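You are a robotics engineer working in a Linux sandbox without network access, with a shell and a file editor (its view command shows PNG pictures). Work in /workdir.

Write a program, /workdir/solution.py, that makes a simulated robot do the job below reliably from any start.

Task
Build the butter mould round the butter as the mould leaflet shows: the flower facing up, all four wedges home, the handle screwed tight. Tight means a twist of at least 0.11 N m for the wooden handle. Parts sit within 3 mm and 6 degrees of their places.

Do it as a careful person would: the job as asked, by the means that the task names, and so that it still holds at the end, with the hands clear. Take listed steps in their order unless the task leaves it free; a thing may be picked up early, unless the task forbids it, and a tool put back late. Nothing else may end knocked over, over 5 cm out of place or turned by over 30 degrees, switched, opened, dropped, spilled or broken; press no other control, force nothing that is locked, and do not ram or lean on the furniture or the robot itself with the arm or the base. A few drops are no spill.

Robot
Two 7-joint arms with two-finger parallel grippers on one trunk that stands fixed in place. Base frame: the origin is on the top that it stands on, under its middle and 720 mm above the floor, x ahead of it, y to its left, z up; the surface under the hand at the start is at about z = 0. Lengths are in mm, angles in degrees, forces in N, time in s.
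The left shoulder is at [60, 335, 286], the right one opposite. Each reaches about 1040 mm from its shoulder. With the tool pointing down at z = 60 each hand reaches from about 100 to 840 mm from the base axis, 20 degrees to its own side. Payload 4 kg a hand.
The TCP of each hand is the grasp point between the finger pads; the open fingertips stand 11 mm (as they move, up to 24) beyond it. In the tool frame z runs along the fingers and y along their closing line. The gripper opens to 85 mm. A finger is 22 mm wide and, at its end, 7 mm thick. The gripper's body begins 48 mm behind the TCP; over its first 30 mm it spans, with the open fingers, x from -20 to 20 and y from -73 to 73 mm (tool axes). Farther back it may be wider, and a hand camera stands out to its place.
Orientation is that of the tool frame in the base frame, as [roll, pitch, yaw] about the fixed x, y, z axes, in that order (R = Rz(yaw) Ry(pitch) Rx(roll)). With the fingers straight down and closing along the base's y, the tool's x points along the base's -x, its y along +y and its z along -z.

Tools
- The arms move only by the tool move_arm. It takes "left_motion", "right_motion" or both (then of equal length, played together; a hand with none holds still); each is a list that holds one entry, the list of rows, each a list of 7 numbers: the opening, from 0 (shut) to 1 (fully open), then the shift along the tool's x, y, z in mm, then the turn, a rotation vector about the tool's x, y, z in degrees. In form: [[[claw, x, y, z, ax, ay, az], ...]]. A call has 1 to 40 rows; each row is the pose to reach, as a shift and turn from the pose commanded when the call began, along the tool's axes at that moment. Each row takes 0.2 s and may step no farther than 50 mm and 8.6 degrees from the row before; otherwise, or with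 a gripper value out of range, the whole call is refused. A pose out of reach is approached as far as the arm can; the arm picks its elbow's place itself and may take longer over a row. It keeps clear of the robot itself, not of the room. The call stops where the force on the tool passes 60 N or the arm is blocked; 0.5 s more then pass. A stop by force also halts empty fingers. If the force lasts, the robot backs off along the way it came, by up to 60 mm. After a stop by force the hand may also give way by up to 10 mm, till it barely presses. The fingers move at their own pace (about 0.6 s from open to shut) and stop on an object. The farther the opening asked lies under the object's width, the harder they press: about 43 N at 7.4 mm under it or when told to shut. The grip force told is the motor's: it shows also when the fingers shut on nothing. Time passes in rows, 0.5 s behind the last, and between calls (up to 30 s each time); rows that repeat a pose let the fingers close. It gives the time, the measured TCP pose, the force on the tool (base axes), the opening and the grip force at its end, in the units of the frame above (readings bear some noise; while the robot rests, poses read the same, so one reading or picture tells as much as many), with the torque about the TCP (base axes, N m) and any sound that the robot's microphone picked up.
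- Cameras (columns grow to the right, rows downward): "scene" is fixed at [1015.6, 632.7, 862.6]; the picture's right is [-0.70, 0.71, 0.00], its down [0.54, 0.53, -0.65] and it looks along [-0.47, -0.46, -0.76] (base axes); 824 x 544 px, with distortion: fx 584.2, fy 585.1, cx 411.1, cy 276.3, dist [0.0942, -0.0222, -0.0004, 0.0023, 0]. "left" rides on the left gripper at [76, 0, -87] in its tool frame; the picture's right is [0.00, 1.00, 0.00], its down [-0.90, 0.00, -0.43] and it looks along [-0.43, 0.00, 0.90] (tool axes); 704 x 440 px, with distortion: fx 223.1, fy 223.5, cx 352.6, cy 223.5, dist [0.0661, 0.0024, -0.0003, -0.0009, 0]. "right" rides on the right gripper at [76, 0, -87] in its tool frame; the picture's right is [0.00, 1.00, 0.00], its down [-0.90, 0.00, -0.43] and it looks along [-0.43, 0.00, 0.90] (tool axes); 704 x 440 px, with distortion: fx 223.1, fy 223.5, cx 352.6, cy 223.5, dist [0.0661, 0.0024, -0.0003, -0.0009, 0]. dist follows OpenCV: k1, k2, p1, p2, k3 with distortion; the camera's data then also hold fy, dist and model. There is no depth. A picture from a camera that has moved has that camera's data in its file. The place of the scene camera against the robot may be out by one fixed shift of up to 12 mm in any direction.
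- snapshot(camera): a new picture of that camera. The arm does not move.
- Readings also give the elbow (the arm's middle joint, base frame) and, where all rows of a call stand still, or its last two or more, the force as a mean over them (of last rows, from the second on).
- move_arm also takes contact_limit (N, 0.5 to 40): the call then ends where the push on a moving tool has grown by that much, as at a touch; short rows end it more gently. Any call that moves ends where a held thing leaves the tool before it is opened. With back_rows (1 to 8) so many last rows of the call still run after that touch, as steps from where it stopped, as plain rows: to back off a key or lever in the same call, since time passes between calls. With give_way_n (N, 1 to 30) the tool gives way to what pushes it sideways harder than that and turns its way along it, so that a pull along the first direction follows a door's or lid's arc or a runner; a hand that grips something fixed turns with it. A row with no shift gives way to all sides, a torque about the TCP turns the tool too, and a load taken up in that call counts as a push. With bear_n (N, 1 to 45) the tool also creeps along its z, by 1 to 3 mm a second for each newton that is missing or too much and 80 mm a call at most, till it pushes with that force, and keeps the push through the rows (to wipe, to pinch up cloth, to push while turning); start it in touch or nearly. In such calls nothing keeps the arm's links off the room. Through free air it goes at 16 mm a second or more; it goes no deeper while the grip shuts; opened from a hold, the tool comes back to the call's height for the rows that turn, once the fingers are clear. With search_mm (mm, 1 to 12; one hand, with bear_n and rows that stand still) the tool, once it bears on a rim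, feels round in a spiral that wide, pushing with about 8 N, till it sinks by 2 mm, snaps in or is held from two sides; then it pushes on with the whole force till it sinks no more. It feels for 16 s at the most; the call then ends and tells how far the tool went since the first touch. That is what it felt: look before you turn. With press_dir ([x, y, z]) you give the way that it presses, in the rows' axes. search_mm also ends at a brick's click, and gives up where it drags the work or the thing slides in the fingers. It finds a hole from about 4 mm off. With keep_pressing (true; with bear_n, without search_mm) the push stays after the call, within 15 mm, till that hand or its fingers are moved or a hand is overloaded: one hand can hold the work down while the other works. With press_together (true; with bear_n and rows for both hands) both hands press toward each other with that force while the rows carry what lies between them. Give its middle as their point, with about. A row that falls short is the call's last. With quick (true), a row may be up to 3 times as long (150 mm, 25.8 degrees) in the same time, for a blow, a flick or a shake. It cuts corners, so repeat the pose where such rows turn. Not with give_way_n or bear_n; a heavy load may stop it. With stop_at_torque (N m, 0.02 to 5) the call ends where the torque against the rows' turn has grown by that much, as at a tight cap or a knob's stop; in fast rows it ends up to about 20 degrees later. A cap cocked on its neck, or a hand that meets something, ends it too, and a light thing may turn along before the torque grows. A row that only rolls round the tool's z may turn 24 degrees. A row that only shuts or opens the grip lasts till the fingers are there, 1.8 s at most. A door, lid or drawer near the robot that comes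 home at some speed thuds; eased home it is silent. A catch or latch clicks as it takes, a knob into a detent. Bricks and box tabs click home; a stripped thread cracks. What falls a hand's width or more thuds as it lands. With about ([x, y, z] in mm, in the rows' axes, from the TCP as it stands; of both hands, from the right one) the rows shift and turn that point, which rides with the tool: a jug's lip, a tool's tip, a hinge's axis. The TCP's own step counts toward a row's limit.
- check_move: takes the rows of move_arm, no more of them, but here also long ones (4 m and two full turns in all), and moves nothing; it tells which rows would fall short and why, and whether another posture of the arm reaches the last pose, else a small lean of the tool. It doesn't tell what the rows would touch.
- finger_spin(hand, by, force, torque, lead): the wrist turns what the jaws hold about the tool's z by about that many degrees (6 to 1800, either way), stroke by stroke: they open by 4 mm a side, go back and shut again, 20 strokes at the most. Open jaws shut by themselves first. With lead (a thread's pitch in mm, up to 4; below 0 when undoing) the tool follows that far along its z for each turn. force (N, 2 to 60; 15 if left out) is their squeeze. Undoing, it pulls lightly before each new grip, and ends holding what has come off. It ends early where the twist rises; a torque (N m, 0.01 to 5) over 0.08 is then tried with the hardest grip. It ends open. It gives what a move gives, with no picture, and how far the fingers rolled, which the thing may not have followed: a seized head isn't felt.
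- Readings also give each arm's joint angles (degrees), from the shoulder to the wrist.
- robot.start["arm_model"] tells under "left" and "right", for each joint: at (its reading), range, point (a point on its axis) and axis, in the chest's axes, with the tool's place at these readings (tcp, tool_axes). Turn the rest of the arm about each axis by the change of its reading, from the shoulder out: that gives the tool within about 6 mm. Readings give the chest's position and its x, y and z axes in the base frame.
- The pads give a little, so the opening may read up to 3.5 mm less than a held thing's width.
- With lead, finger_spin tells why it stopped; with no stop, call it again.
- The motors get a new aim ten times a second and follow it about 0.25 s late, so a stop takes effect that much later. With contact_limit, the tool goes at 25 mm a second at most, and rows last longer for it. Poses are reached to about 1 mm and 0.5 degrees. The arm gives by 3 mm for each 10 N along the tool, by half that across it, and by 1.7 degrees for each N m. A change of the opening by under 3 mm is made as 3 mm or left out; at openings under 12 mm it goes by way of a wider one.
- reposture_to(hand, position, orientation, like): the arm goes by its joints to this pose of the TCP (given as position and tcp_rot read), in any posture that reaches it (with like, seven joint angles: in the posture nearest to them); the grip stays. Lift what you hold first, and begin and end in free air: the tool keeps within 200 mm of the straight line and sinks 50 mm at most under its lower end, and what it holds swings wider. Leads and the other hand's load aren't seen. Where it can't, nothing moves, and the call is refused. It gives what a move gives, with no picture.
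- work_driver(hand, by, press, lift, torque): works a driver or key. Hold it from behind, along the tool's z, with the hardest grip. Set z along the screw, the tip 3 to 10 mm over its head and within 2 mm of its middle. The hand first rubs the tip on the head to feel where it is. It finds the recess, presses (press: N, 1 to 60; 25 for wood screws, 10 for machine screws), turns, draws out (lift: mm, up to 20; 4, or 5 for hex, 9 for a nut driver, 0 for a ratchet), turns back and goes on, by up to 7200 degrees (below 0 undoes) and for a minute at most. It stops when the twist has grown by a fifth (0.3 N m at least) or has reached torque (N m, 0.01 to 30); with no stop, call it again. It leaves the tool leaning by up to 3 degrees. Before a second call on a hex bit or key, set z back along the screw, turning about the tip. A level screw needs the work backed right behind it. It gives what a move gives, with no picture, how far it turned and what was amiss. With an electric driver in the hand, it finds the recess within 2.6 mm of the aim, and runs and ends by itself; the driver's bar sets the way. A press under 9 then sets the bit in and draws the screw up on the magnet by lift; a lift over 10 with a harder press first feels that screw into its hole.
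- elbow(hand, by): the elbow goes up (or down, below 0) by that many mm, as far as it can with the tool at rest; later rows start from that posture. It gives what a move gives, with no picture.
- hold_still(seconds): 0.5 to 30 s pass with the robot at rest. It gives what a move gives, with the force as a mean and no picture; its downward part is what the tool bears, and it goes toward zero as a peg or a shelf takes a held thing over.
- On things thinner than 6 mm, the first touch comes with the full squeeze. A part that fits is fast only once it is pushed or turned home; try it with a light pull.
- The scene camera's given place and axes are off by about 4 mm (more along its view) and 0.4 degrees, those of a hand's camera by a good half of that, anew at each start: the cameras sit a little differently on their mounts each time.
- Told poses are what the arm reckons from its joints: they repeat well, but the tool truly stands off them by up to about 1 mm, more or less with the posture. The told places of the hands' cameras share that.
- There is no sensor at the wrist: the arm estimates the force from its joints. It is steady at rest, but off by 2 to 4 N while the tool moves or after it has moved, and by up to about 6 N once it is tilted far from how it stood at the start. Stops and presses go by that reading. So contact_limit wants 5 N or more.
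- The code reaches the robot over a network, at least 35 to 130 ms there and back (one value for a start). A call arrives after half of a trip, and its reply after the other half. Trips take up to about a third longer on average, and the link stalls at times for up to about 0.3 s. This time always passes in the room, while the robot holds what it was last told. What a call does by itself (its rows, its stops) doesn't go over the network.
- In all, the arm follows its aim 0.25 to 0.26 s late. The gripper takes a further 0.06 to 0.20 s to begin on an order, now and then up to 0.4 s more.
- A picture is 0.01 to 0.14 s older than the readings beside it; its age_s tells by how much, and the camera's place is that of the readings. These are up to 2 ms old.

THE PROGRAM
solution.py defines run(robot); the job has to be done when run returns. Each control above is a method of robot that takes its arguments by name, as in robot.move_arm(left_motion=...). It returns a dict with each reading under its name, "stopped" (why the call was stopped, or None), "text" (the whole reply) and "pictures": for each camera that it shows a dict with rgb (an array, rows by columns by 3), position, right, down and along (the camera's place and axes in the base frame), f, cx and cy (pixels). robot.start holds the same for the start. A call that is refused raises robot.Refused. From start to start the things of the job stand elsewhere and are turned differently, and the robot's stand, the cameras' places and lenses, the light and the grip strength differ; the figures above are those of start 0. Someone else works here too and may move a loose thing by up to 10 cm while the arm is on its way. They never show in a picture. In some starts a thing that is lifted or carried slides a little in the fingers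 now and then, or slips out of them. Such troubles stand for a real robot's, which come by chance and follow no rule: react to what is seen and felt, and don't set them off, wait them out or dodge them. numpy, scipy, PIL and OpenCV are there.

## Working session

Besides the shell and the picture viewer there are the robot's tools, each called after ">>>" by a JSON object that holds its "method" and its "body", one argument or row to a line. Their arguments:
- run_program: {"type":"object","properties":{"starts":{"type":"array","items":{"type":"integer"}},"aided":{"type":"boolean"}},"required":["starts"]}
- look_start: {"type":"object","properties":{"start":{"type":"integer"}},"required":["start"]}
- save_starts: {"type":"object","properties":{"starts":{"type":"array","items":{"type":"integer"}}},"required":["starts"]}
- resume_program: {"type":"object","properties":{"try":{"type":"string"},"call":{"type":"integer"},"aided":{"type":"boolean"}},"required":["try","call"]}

Start 0 reads:
t: 0.0
left_position: [464.9, 478.3, 275.2]
left_tcp_rot: [179.9, 0.0, 180.0]
left_ft_force: [0.0, 0.0, 0.0]
left_wrist_torque: [0.0, 0.01, 0.0]
left_gripper_width: 85.2
left_grasp_force: 0.0
left_joint angles: [1.0, 19.4, 29.4, 90.9, -9.8, 72.2, -150.0]
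left_elbow: [202.8, 334.0, 681.9]
right_position: [498.5, -334.8, 275.0]
right_tcp_rot: [179.9, 0.0, 180.0]
right_ft_force: [-0.1, 0.0, -0.1]
right_wrist_torque: [0.02, -0.01, 0.01]
right_gripper_width: 85.2
right_grasp_force: 0.0
right_joint angles: [29.7, 22.7, 44.3, 89.9, -16.3, 74.2, -163.1]
right_elbow: [208.1, -253.9, 672.0]
chest position: [0.0, -0.2, 285.8]
chest axes: [[1.0, 0.0, 0.0], [0.0, 1.0, 0.0], [0.0, 0.0, 1.0]]
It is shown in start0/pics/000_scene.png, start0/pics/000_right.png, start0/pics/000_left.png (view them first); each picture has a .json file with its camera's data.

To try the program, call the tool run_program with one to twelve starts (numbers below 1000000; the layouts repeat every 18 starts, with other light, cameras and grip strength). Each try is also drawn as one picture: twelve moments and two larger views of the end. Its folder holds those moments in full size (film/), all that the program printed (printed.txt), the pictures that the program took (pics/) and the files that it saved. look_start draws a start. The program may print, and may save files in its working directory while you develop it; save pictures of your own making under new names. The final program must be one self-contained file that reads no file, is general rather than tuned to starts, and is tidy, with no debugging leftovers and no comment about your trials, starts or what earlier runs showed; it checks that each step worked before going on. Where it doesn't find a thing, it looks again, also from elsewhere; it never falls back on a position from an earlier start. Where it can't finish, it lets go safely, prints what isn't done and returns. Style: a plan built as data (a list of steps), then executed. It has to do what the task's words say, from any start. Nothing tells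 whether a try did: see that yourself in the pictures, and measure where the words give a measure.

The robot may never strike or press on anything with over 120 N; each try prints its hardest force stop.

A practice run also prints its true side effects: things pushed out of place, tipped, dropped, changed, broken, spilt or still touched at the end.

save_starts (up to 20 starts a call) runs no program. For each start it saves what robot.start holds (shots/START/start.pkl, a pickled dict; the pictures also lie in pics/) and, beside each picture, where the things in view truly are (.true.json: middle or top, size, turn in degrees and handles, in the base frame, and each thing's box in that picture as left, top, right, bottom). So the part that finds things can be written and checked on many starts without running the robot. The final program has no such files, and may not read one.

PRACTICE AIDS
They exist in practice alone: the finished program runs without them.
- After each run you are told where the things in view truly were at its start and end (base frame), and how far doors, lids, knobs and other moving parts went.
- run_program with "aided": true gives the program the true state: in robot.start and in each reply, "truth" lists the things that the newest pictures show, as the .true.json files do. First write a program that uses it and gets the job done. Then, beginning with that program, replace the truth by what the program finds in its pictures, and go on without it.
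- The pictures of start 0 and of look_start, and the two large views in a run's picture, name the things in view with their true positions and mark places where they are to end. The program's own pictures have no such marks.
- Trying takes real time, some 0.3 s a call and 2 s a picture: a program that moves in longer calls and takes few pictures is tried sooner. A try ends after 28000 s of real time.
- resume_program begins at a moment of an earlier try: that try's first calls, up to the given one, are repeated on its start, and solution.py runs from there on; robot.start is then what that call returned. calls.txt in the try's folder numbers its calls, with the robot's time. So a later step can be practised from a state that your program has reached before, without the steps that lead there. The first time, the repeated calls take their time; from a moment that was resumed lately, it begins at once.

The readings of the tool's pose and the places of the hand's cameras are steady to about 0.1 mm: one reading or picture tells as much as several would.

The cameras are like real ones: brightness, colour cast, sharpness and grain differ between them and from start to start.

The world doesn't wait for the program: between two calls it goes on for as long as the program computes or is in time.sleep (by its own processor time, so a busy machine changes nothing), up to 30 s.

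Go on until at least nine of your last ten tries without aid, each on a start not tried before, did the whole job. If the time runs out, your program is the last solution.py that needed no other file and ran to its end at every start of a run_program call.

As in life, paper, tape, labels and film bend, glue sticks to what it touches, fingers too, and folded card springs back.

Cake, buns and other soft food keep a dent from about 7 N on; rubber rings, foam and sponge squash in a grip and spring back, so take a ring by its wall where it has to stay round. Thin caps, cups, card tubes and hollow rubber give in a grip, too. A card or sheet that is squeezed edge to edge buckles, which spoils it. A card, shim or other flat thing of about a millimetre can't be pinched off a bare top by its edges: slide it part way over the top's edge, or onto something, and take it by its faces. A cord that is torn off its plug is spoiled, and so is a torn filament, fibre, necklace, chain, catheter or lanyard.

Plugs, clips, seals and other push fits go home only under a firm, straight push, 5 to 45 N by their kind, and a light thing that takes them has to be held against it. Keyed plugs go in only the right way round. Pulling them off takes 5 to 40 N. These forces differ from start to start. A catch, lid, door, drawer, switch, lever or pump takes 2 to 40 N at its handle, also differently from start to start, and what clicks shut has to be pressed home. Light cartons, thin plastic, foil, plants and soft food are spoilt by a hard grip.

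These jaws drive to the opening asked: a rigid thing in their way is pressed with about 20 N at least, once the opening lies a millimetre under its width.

```bash
cd /workdir; ls -laR . | head -50; for f in start0/pics/*.json; do echo $f; cat $f; echo; done; python3 -c "import cv2, scipy, numpy; print(cv2.__version__, scipy.__version__, numpy.__version__)"; nproc; free -g
```

```text
.:
total 16
drwxr-xr-x  4 agent agent 4096 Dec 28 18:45 .
drwxr-xr-x 22 root  root  4096 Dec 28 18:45 ..
drwxr-xr-x  2 agent agent 4096 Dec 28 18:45 pics
drwxr-xr-x  3 agent agent 4096 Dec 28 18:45 start0

./pics:
total 8
drwxr-xr-x 2 agent agent 4096 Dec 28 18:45 .
drwxr-xr-x 4 agent agent 4096 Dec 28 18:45 ..

./start0:
total 12
drwxr-xr-x 3 agent agent 4096 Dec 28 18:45 .
drwxr-xr-x 4 agent agent 4096 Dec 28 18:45 ..
drwxr-xr-x 2 agent agent 4096 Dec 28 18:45 pics

./start0/pics:
total 1484
drwxr-xr-x 2 agent agent   4096 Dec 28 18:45 .
drwxr-xr-x 3 agent agent   4096 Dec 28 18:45 ..
-rw-r--r-- 1 agent agent    270 Jan  1  1970 000_left.json
-rw-r--r-- 1 agent agent 429480 Jan  1  1970 000_left.png
-rw-r--r-- 1 agent agent    270 Jan  1  1970 000_right.json
-rw-r--r-- 1 agent agent 394235 Jan  1  1970 000_right.png
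-rw-r--r-- 1 agent agent    272 Jan  1  1970 000_scene.json
-rw-r--r-- 1 agent agent 670842 Jan  1  1970 000_scene.png
start0/pics/000_left.json
{"position": [389.5, 478.5, 361.5], "right": [0.0008, 1.0, 0.0009], "down": [0.9032, -0.001, 0.4292], "along": [0.4292, 0.0005, -0.9032], "f": 223.1, "cx": 352.6, "cy": 223.5, "fy": 223.5, "dist": [0.0661, 0.0024, -0.0003, -0.0009, 0], "model": "radial", "age_s": 0.098}
start0/pics/000_right.json
{"position": [422.2, -334.8, 362.3], "right": [0.0011, 1.0, 0.0008], "down": [0.9031, -0.0013, 0.4294], "along": [0.4294, 0.0003, -0.9031], "f": 223.1, "cx": 352.6, "cy": 223.5, "fy": 223.5, "dist": [0.0661, 0.0024, -0.0003, -0.0009, 0], "model": "radial", "age_s": 0.1}
start0/pics/000_scene.json
{"position": [1015.6, 632.7, 862.6], "right": [-0.6991, 0.715, 0.0], "down": [0.5411, 0.529, -0.6537], "along": [-0.4674, -0.457, -0.7567], "f": 584.2, "cx": 411.1, "cy": 276.3, "fy": 585.1, "dist": [0.0942, -0.0222, -0.0004, 0.0023, 0], "model": "radial", "age_s": 0.092}
4.12.0 1.16.1 2.3.5
2
               total        used        free      shared  buff/cache   available
Mem:               3           0           3           0           0           3
Swap:              0           0           0
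```

View /workdir/start0/pics/000_scene.png

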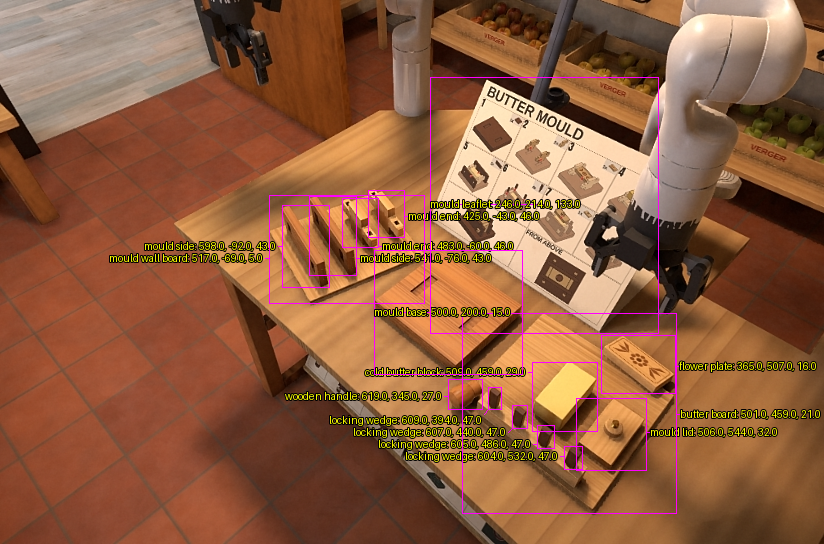

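View /workdir/start0/pics/000_right.png

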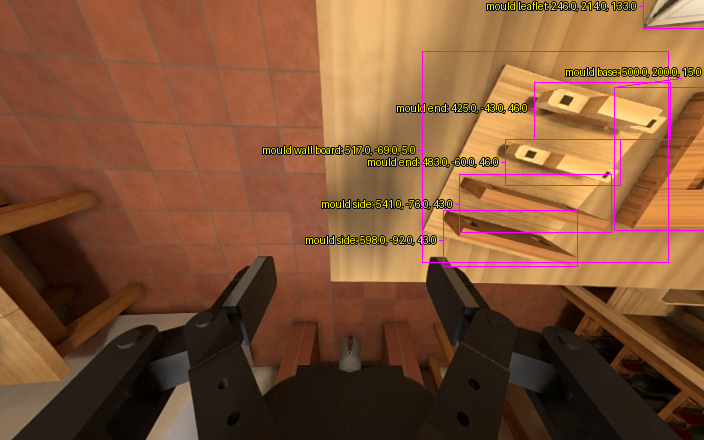

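View /workdir/start0/pics/000_left.png

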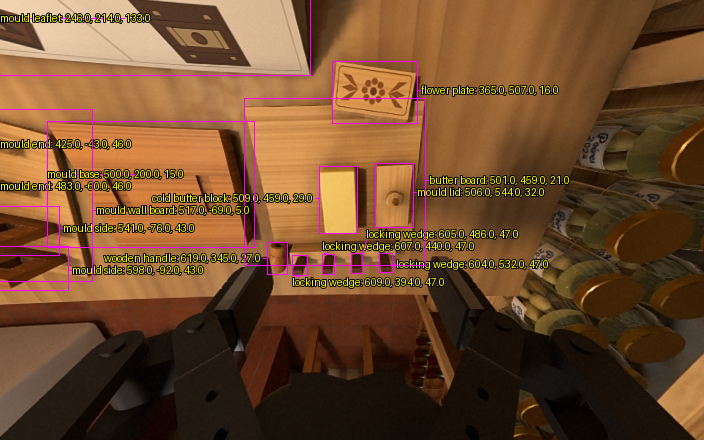

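>>> {"method": "save_starts", "body": {
  "starts": [0,1,2,3,4,5,6,7,8,9,10,11,12,13,14,15,16,17]
}}

```text
shots/0: start.pkl, pics/000_scene.true.json, pics/000_right.true.json, pics/000_left.true.json
shots/1: start.pkl, pics/000_scene.true.json, pics/000_right.true.json, pics/000_left.true.json
shots/2: start.pkl, pics/000_scene.true.json, pics/000_right.true.json, pics/000_left.true.json
shots/3: start.pkl, pics/000_scene.true.json, pics/000_right.true.json, pics/000_left.true.json
shots/4: start.pkl, pics/000_scene.true.json, pics/000_right.true.json, pics/000_left.true.json
shots/5: start.pkl, pics/000_scene.true.json, pics/000_right.true.json, pics/000_left.true.json
shots/6: start.pkl, pics/000_scene.true.json, pics/000_right.true.json, pics/000_left.true.json
shots/7: start.pkl, pics/000_scene.true.json, pics/000_right.true.json, pics/000_left.true.json
shots/8: start.pkl, pics/000_scene.true.json, pics/000_right.true.json, pics/000_left.true.json
shots/9: start.pkl, pics/000_scene.true.json, pics/000_right.true.json, pics/000_left.true.json
shots/10: start.pkl, pics/000_scene.true.json, pics/000_right.true.json, pics/000_left.true.json
shots/11: start.pkl, pics/000_scene.true.json, pics/000_right.true.json, pics/000_left.true.json
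shots/12: start.pkl, pics/000_scene.true.json, pics/000_right.true.json, pics/000_left.true.json
shots/13: start.pkl, pics/000_scene.true.json, pics/000_right.true.json, pics/000_left.true.json
shots/14: start.pkl, pics/000_scene.true.json, pics/000_right.true.json, pics/000_left.true.json
shots/15: start.pkl, pics/000_scene.true.json, pics/000_right.true.json, pics/000_left.true.json
shots/16: start.pkl, pics/000_scene.true.json, pics/000_right.true.json, pics/000_left.true.json
shots/17: start.pkl, pics/000_scene.true.json, pics/000_right.true.json, pics/000_left.true.json
```

```bash
cd /workdir; ls -R shots/0; cat shots/0/pics/000_scene.true.json; python3 -c "
import pickle
d=pickle.load(open('shots/0/start.pkl','rb'))
for k,v in d.items():
    if k=='pictures':
        for c,p in v.items(): print(c,{a:(b.shape if hasattr(b,'shape') else b) for a,b in p.items()})
    else: print(k,':',v)
"
```

```text
shots/0:
pics
start.pkl

shots/0/pics:
000_left.json
000_left.png
000_left.true.json
000_right.json
000_right.png
000_right.true.json
000_scene.json
000_scene.png
000_scene.true.json
{"time_s": 0.0, "things": [{"name": "mould end", "centre": [483.0, -60.0, 46.0], "size": [16.0, 134.0, 71.0], "yaw": 164.0, "tilt": 0, "foot_top_z": [10.0, 81.0], "box": [342, 198, 378, 247]}, {"name": "mould side", "centre": [598.0, -92.0, 43.0], "size": [176.0, 16.0, 65.0], "yaw": 74.0, "tilt": 0, "foot_top_z": [10.0, 75.0], "box": [282, 205, 329, 287]}, {"name": "mould end", "centre": [425.0, -43.0, 46.0], "size": [16.0, 134.0, 71.0], "yaw": 164.0, "tilt": 0, "foot_top_z": [10.0, 81.0], "box": [368, 190, 404, 237]}, {"name": "mould side", "centre": [541.0, -76.0, 43.0], "size": [176.0, 16.0, 65.0], "yaw": 74.0, "tilt": 0, "foot_top_z": [10.0, 75.0], "box": [309, 196, 356, 275]}, {"name":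 "locking wedge", "centre": [609.0, 394.0, 47.0], "size": [16.0, 10.0, 70.0], "yaw": 92.0, "tilt": 0, "foot_top_z": [12.0, 82.0], "box": [488, 387, 501, 409]}, {"name": "locking wedge", "centre": [607.0, 440.0, 47.0], "size": [16.0, 10.0, 70.0], "yaw": 92.0, "tilt": 0, "foot_top_z": [12.0, 82.0], "box": [512, 405, 527, 428]}, {"name": "locking wedge", "centre": [605.0, 486.0, 47.0], "size": [16.0, 10.0, 70.0], "yaw": 92.0, "tilt": 0, "foot_top_z": [12.0, 82.0], "box": [537, 425, 554, 448]}, {"name": "locking wedge", "centre": [604.0, 532.0, 47.0], "size": [16.0, 10.0, 70.0], "yaw": 92.0, "tilt": 0, "foot_top_z": [12.0, 82.0], "box": [564, 446, 582, 469]}, {"name": "flower plate", "centre": [365.0, 507.0, 16.0], "size": [102.0, 54.0, 16.0], "yaw": -97.0, "tilt": 13, "foot_top_z": [0.0, 32.0], "box": [601, 335, 675, 393]}, {"name": "cold butter block", "centre": [509.0, 459.0, 29.0], "size": [100.0, 52.0, 38.0], "yaw": -178.0, "tilt": 0, "foot_top_z": [10.0, 48.0], "box": [532, 362, 597, 431]}, {"name": "mould lid", "centre": [506.0, 544.0, 32.0], "size": [102.0, 54.0, 43.0], "yaw": -178.0, "tilt": 0, "foot_top_z": [10.0, 53.0], "box": [576, 398, 646, 470]}, {"name": "wooden handle", "centre": [619.0, 345.0, 27.0], "size": [36.0, 36.0, 52.0], "yaw": 100.0, "tilt": 86, "foot_top_z": [5.0, 49.0], "box": [448, 379, 482, 409]}, {"name": "butter board", "centre": [501.0, 459.0, 21.0], "size": [250.0, 250.0, 42.0], "yaw": 92.0, "tilt": 0, "foot_top_z": [0.0, 42.0], "box": [462, 313, 676, 513]}, {"name": "mould wall board", "centre": [517.0, -69.0, 5.0], "size": [220.0, 250.0, 10.0], "yaw": 74.0, "tilt": 0, "foot_top_z": [0.0, 10.0], "box": [269, 195, 424, 303]}, {"name": "mould base", "centre": [500.0, 200.0, 15.0], "size": [200.0, 180.0, 30.0], "yaw": 90.0, "tilt": 0, "foot_top_z":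 [0.0, 30.0], "box": [374, 250, 522, 374]}, {"name": "mould leaflet", "centre": [246.0, 214.0, 133.0], "size": [420.0, 193.0, 265.0], "yaw": 90.0, "tilt": 0, "foot_top_z": [0.0, 265.0], "box": [430, 77, 658, 333]}]}stopped : None
text : t: 0.0
left_position: [464.9, 478.3, 275.2]
left_tcp_rot: [179.9, 0.0, 180.0]
left_ft_force: [0.0, 0.0, 0.0]
left_wrist_torque: [0.0, 0.01, 0.0]
left_gripper_width: 85.2
left_grasp_force: 0.0
left_joint angles: [1.0, 19.4, 29.4, 90.9, -9.8, 72.2, -150.0]
left_elbow: [202.8, 334.0, 681.9]
right_position: [498.5, -334.8, 275.0]
right_tcp_rot: [179.9, 0.0, 180.0]
right_ft_force: [-0.1, 0.0, -0.1]
right_wrist_torque: [0.02, -0.01, 0.01]
right_gripper_width: 85.2
right_grasp_force: 0.0
right_joint angles: [29.7, 22.7, 44.3, 89.9, -16.3, 74.2, -163.1]
right_elbow: [208.1, -253.9, 672.0]
chest position: [0.0, -0.2, 285.8]
chest axes: [[1.0, 0.0, 0.0], [0.0, 1.0, 0.0], [0.0, 0.0, 1.0]]
t : 0.0
left_position : [464.9, 478.3, 275.2]
left_tcp_rot : [179.9, 0.0, 180.0]
left_ft_force : [0.0, 0.0, 0.0]
left_wrist_torque : [0.0, 0.01, 0.0]
left_gripper_width : 85.2
left_grasp_force : 0.0
left_joint angles : [1.0, 19.4, 29.4, 90.9, -9.8, 72.2, -150.0]
left_elbow : [202.8, 334.0, 681.9]
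right_position : [498.5, -334.8, 275.0]
right_tcp_rot : [179.9, 0.0, 180.0]
right_ft_force : [-0.1, 0.0, -0.1]
right_wrist_torque : [0.02, -0.01, 0.01]
right_gripper_width : 85.2
right_grasp_force : 0.0
right_joint angles : [29.7, 22.7, 44.3, 89.9, -16.3, 74.2, -163.1]
right_elbow : [208.1, -253.9, 672.0]
chest position : [0.0, -0.2, 285.8]
chest axes : [[1.0, 0.0, 0.0], [0.0, 1.0, 0.0], [0.0, 0.0, 1.0]]
scene {'position': (3,), 'right': (3,), 'down': (3,), 'along': (3,), 'f': 584.2, 'cx': 411.1, 'cy': 276.3, 'fy': 585.1, 'dist': (5,), 'model': 'radial', 'age_s': 0.092, 'rgb': (544, 824, 3)}
right {'position': (3,), 'right': (3,), 'down': (3,), 'along': (3,), 'f': 223.1, 'cx': 352.6, 'cy': 223.5, 'fy': 223.5, 'dist': (5,), 'model': 'radial', 'age_s': 0.1, 'rgb': (440, 704, 3)}
left {'position': (3,), 'right': (3,), 'down': (3,), 'along': (3,), 'f': 223.1, 'cx': 352.6, 'cy': 223.5, 'fy': 223.5, 'dist': (5,), 'model': 'radial', 'age_s': 0.098, 'rgb': (440, 704, 3)}
arm_model : {'left': {'at': [0.96, 19.43, 29.41, 90.94, -9.8, 72.22, -149.97], 'range': [[-175.0, 175.0], [-126.0, 126.0], [-175.0, 175.0], [2.0, 145.0], [-175.0, 175.0], [-117.0, 117.0], [-175.0, 175.0]], 'point': [[60.0, 330.0, -128.3], [60.1, 335.4, 0.0], [130.2, 340.6, 198.4], [203.0, 333.8, 395.8], [377.6, 427.7, 331.1], [465.0, 478.1, 298.8], [465.0, 478.1, 131.4]], 'axis': [[0.0, 0.0, -1.0], [0.0167, 0.9999, 0.0], [0.3326, -0.0056, 0.9431], [-0.4485, 0.8787, 0.1633], [0.8241, 0.4773, -0.3052], [-0.5008, 0.8655, 0.0013], [-0.0005, 0.0012, -1.0]], 'slides': [False, False, False, False, False, False, False], 'tcp': [464.9, 478.3, -10.7], 'tool_axes': [[-1.0, -0.0005, 0.0005], [-0.0005, 1.0, 0.0012], [-0.0005, 0.0012, -1.0]]}, 'right': {'at': [29.73, 22.69, 44.34, 89.85, -16.33, 74.17, -163.1], 'range': [[-175.0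, 175.0], [-126.0, 126.0], [-175.0, 175.0], [2.0, 145.0], [-175.0, 175.0], [-117.0, 117.0], [-175.0, 175.0]], 'point': [[60.0, -330.0, -128.3], [62.7, -334.7, 0.0], [136.3, -300.0, 194.1], [208.1, -253.7, 386.5], [401.3, -305.9, 327.8], [498.8, -335.3, 298.8], [498.8, -335.0, 131.3]], 'axis': [[0.0, 0.0, 1.0], [-0.4959, 0.8684, 0.0], [-0.335, -0.1913, -0.9226], [0.2053, 0.9408, -0.2697], [-0.9204, 0.2793, 0.2735], [0.2906, 0.9569, 0.0008], [0.0005, -0.001, 1.0]], 'slides': [False, False, False, False, False, False, False], 'tcp': [498.7, -334.9, -10.7], 'tool_axes': [[-1.0, -0.0002, 0.0005], [-0.0002, 1.0, 0.001], [-0.0005, 0.001, -1.0]]}}
```

```bash
cd /workdir; mkdir -p v; python3 -c "
import cv2,numpy as np
for g in range(3):
    ims=[cv2.imread(f'shots/{i}/pics/000_scene.png') for i in range(g*6,g*6+6)]
    cv2.imwrite(f'v/m{g}.png',np.vstack([np.hstack(ims[j:j+2]) for j in (0,2,4)]))
"
```

```text
(no output)
```

View /workdir/v/m0.png

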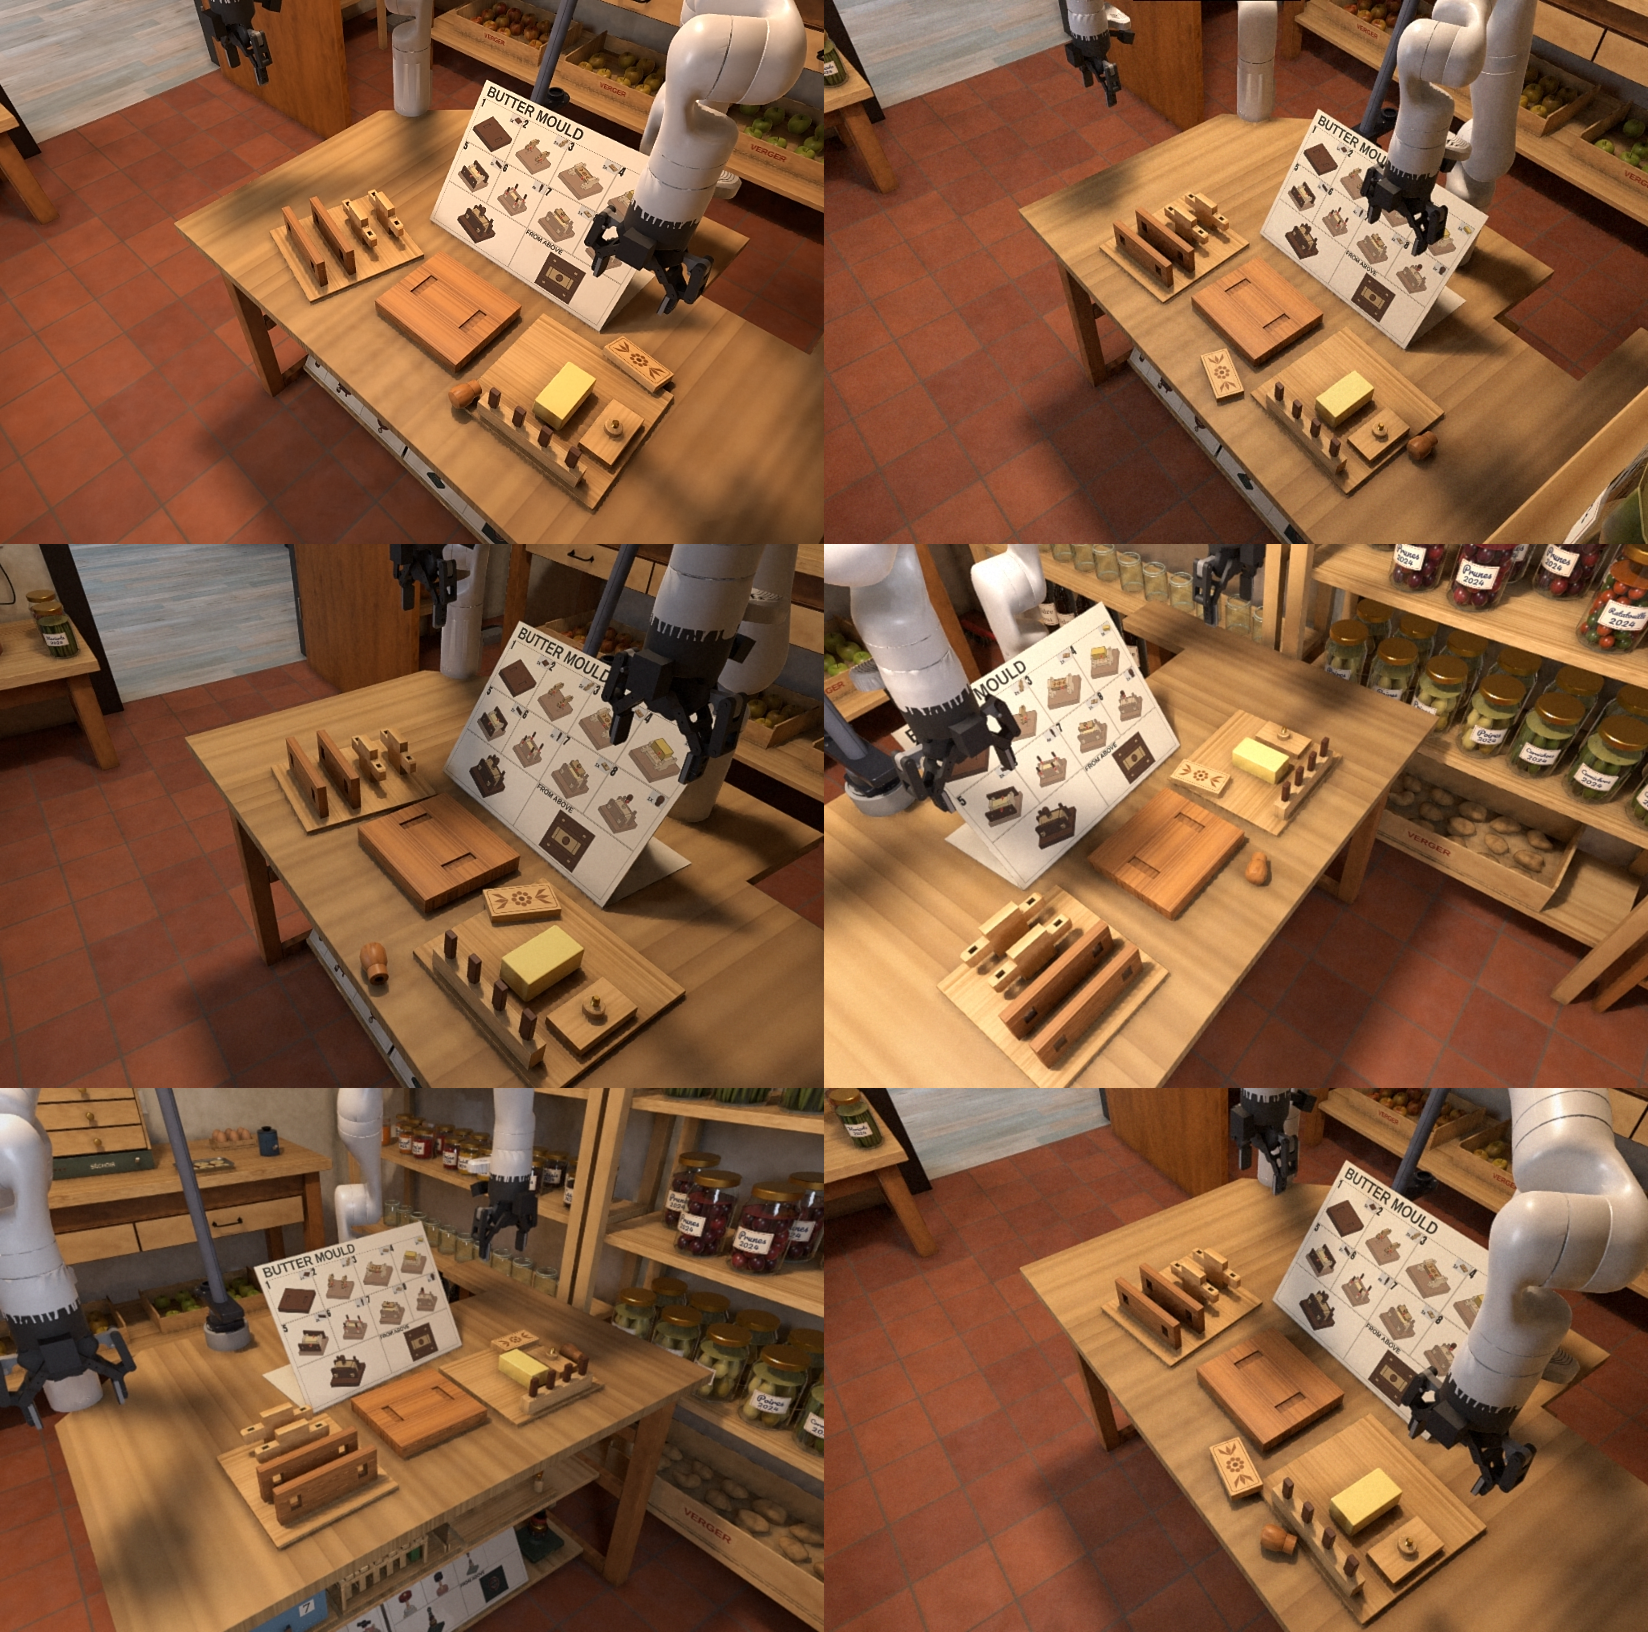

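```bash
cd /workdir; python3 -c "
import json
for i in range(18):
    d=json.load(open(f'shots/{i}/pics/000_scene.true.json'))
    c=json.load(open(f'shots/{i}/pics/000_scene.json'))
    print('---',i, c['position'])
    if i in (1,2,3):
      for t in sorted(d['things'],key=lambda t:t['name']):
        print('  ',t['name'],t['centre'],t['size'],t['yaw'],t['tilt'],t['foot_top_z'])
    else:
      print('; '.join(f\"{t['name'].split()[-1]} {t['centre'][0]:.0f},{t['centre'][1]:.0f},{t['centre'][2]:.0f} y{t['yaw']:.0f} t{t['tilt']}\" for t in sorted(d['things'],key=lambda t:t['name']) if t['name'] in ('mould base','butter board','mould wall board','flower plate','wooden handle','mould leaflet')))
"
```

```text
--- 0 [1015.6, 632.7, 862.6]
board 501,459,21 y92 t0; plate 365,507,16 y-97 t13; base 500,200,15 y90 t0; leaflet 246,214,133 y90 t0; board 517,-69,5 y74 t0; handle 619,345,27 y100 t86
--- 1 [1108.5, 875.2, 1143.5]
   butter board [510.0, 465.0, 21.0] [250.0, 250.0, 42.0] 90.0 0 [0.0, 42.0]
   cold butter block [518.0, 465.0, 29.0] [100.0, 52.0, 38.0] 180.0 0 [10.0, 48.0]
   flower plate [650.0, 277.0, 8.0] [102.0, 54.0, 16.0] 70.0 0 [0.0, 16.0]
   locking wedge [615.0, 396.0, 47.0] [16.0, 10.0, 70.0] 90.0 0 [12.0, 82.0]
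   locking wedge [615.0, 442.0, 47.0] [16.0, 10.0, 70.0] 90.0 0 [12.0, 82.0]
   locking wedge [615.0, 488.0, 47.0] [16.0, 10.0, 70.0] 90.0 0 [12.0, 82.0]
   locking wedge [615.0, 534.0, 47.0] [16.0, 10.0, 70.0] 90.0 0 [12.0, 82.0]
   mould base [500.0, 200.0, 15.0] [200.0, 180.0, 30.0] 90.0 0 [0.0, 30.0]
   mould end [484.0, -59.0, 46.0] [16.0, 134.0, 71.0] -175.0 0 [10.0, 81.0]
   mould end [424.0, -64.0, 46.0] [16.0, 134.0, 71.0] -175.0 0 [10.0, 81.0]
   mould leaflet [245.0, 237.0, 133.0] [420.0, 193.0, 265.0] 92.0 0 [0.0, 265.0]
   mould lid [518.0, 550.0, 32.0] [102.0, 54.0, 43.0] 180.0 0 [10.0, 53.0]
   mould side [604.0, -50.0, 43.0] [176.0, 16.0, 65.0] 95.0 0 [10.0, 75.0]
   mould side [544.0, -54.0, 43.0] [176.0, 16.0, 65.0] 95.0 0 [10.0, 75.0]
   mould wall board [519.0, -56.0, 5.0] [220.0, 250.0, 10.0] 95.0 0 [0.0, 10.0]
   wooden handle [473.0, 610.0, 17.0] [36.0, 36.0, 52.0] -104.0 86 [-7.0, 41.0]
--- 2 [948.5, 810.1, 678.3]
   butter board [516.0, 470.0, 21.0] [250.0, 250.0, 42.0] 92.0 0 [0.0, 42.0]
   cold butter block [524.0, 470.0, 29.0] [100.0, 52.0, 38.0] -178.0 0 [10.0, 48.0]
   flower plate [468.0, 369.0, 18.0] [102.0, 54.0, 16.0] 156.0 0 [10.0, 26.0]
   locking wedge [624.0, 405.0, 47.0] [16.0, 10.0, 70.0] 92.0 0 [12.0, 82.0]
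   locking wedge [622.0, 451.0, 47.0] [16.0, 10.0, 70.0] 92.0 0 [12.0, 82.0]
   locking wedge [620.0, 497.0, 47.0] [16.0, 10.0, 70.0] 92.0 0 [12.0, 82.0]
   locking wedge [618.0, 543.0, 47.0] [16.0, 10.0, 70.0] 92.0 0 [12.0, 82.0]
   mould base [500.0, 200.0, 15.0] [200.0, 180.0, 30.0] 90.0 0 [0.0, 30.0]
   mould end [484.0, -45.0, 46.0] [16.0, 134.0, 71.0] 173.0 0 [10.0, 81.0]
   mould end [424.0, -38.0, 46.0] [16.0, 134.0, 71.0] 173.0 0 [10.0, 81.0]
   mould leaflet [263.0, 224.0, 133.0] [420.0, 193.0, 265.0] 88.0 0 [0.0, 265.0]
   mould lid [521.0, 555.0, 32.0] [102.0, 54.0, 43.0] -178.0 0 [10.0, 53.0]
   mould side [603.0, -60.0, 43.0] [176.0, 16.0, 65.0] 83.0 0 [10.0, 75.0]
   mould side [543.0, -53.0, 43.0] [176.0, 16.0, 65.0] 83.0 0 [10.0, 75.0]
   mould wall board [519.0, -49.0, 5.0] [220.0, 250.0, 10.0] 83.0 0 [0.0, 10.0]
   wooden handle [702.0, 346.0, 17.0] [36.0, 36.0, 52.0] 3.0 86 [-5.0, 39.0]
--- 3 [942.7, -240.3, 825.9]
   butter board [505.0, 461.0, 21.0] [250.0, 250.0, 42.0] 91.0 0 [0.0, 42.0]
   cold butter block [513.0, 461.0, 29.0] [100.0, 52.0, 38.0] -179.0 0 [10.0, 48.0]
   flower plate [443.0, 364.0, 18.0] [102.0, 54.0, 16.0] -170.0 0 [10.0, 26.0]
   locking wedge [611.0, 395.0, 47.0] [16.0, 10.0, 70.0] 91.0 0 [12.0, 82.0]
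   locking wedge [610.0, 441.0, 47.0] [16.0, 10.0, 70.0] 91.0 0 [12.0, 82.0]
   locking wedge [609.0, 487.0, 47.0] [16.0, 10.0, 70.0] 91.0 0 [12.0, 82.0]
   locking wedge [608.0, 533.0, 47.0] [16.0, 10.0, 70.0] 91.0 0 [12.0, 82.0]
   mould base [500.0, 200.0, 15.0] [200.0, 180.0, 30.0] 90.0 0 [0.0, 30.0]
   mould end [480.0, -72.0, 46.0] [16.0, 134.0, 71.0] 178.0 0 [10.0, 81.0]
   mould end [420.0, -70.0, 46.0] [16.0, 134.0, 71.0] 178.0 0 [10.0, 81.0]
   mould leaflet [255.0, 209.0, 133.0] [420.0, 193.0, 265.0] 92.0 0 [0.0, 265.0]
   mould lid [511.0, 546.0, 32.0] [102.0, 54.0, 43.0] -179.0 0 [10.0, 53.0]
   mould side [600.0, -77.0, 43.0] [176.0, 16.0, 65.0] 88.0 0 [10.0, 75.0]
   mould side [540.0, -74.0, 43.0] [176.0, 16.0, 65.0] 88.0 0 [10.0, 75.0]
   mould wall board [515.0, -73.0, 5.0] [220.0, 250.0, 10.0] 88.0 0 [0.0, 10.0]
   wooden handle [647.0, 256.0, 17.0] [36.0, 36.0, 52.0] 36.0 86 [-7.0, 41.0]
--- 4 [1241.6, -339.2, 697.1]
board 513,458,21 y90 t0; plate 415,536,18 y89 t0; base 500,200,15 y90 t0; leaflet 263,223,133 y96 t0; board 525,-56,5 y92 t0; handle 522,607,17 y-79 t86
--- 5 [943.9, 688.9, 846.8]
board 519,469,21 y88 t0; plate 647,300,14 y-104 t6; base 500,200,15 y90 t0; leaflet 254,232,133 y90 t0; board 509,-73,5 y98 t0; handle 668,434,17 y40 t86
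--- 6 [799.2, 659.4, 907.4]
board 509,465,21 y90 t0; plate 543,351,18 y-176 t0; base 500,200,15 y90 t0; leaflet 261,228,133 y96 t0; board 515,-68,5 y91 t0; handle 427,352,27 y143 t86
--- 7 [1073.6, -801.0, 974.5]
board 490,463,21 y91 t0; plate 500,378,18 y-179 t0; base 500,200,15 y90 t0; board 511,-50,5 y94 t0; handle 398,600,20 y86 t102
--- 8 [787.3, -604.3, 736.2]
board 495,451,21 y91 t0; plate 659,303,8 y62 t0; base 500,200,15 y90 t0; leaflet 246,215,133 y89 t0; board 515,-60,5 y74 t0; handle 673,557,17 y-48 t86
--- 9 [960.2, -233.9, 865.8]
board 513,470,21 y94 t0; plate 527,386,18 y-176 t0; base 500,200,15 y90 t0; leaflet 255,223,133 y90 t0; board 518,-61,5 y104 t0; handle 287,588,17 y135 t86
--- 10 [914.3, -469.1, 879.6]
board 499,469,21 y95 t0; plate 664,183,8 y31 t0; base 500,200,15 y90 t0; board 508,-61,5 y96 t0; handle 288,627,17 y-59 t86
--- 11 [966.3, -570.1, 1180.6]
board 499,466,21 y91 t0; plate 672,229,8 y-134 t0; base 500,200,15 y90 t0; leaflet 245,224,133 y89 t0; board 518,-62,5 y78 t0; handle 689,378,17 y61 t86
--- 12 [1001.2, -274.9, 963.9]
board 510,465,21 y90 t0; plate 576,683,8 y-121 t0; base 500,200,15 y90 t0; leaflet 249,239,133 y94 t0; board 521,-48,5 y84 t0; handle 328,483,17 y56 t86
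--- 13 [696.0, -443.2, 707.3]
board 510,465,21 y90 t0; plate 518,380,18 y180 t0; base 500,200,15 y90 t0; leaflet 253,215,133 y87 t0; board 509,-59,5 y90 t0; handle 349,436,17 y92 t86
--- 14 [918.7, -254.6, 843.6]
board 510,465,21 y90 t0; plate 665,243,8 y-85 t0; base 500,200,15 y90 t0; leaflet 252,237,133 y89 t0; board 509,-65,5 y84 t0; handle 504,659,17 y95 t86
--- 15 [877.1, -425.2, 868.7]
board 511,451,21 y88 t0; plate 517,366,18 y178 t0; base 500,200,15 y90 t0; leaflet 243,216,133 y86 t0; board 506,-74,5 y83 t0; handle 427,394,27 y3 t86
--- 16 [864.3, -236.4, 875.2]
board 506,471,21 y90 t0; plate 683,289,8 y-68 t0; base 500,200,15 y90 t0; leaflet 254,214,133 y90 t0; board 505,-64,5 y87 t0; handle 614,633,17 y21 t86
--- 17 [875.9, -540.4, 762.7]
board 513,448,21 y91 t0; plate 523,363,18 y-179 t0; base 500,200,15 y90 t0; leaflet 250,224,133 y89 t0; board 524,-73,5 y83 t0; handle 404,385,27 y59 t86
```

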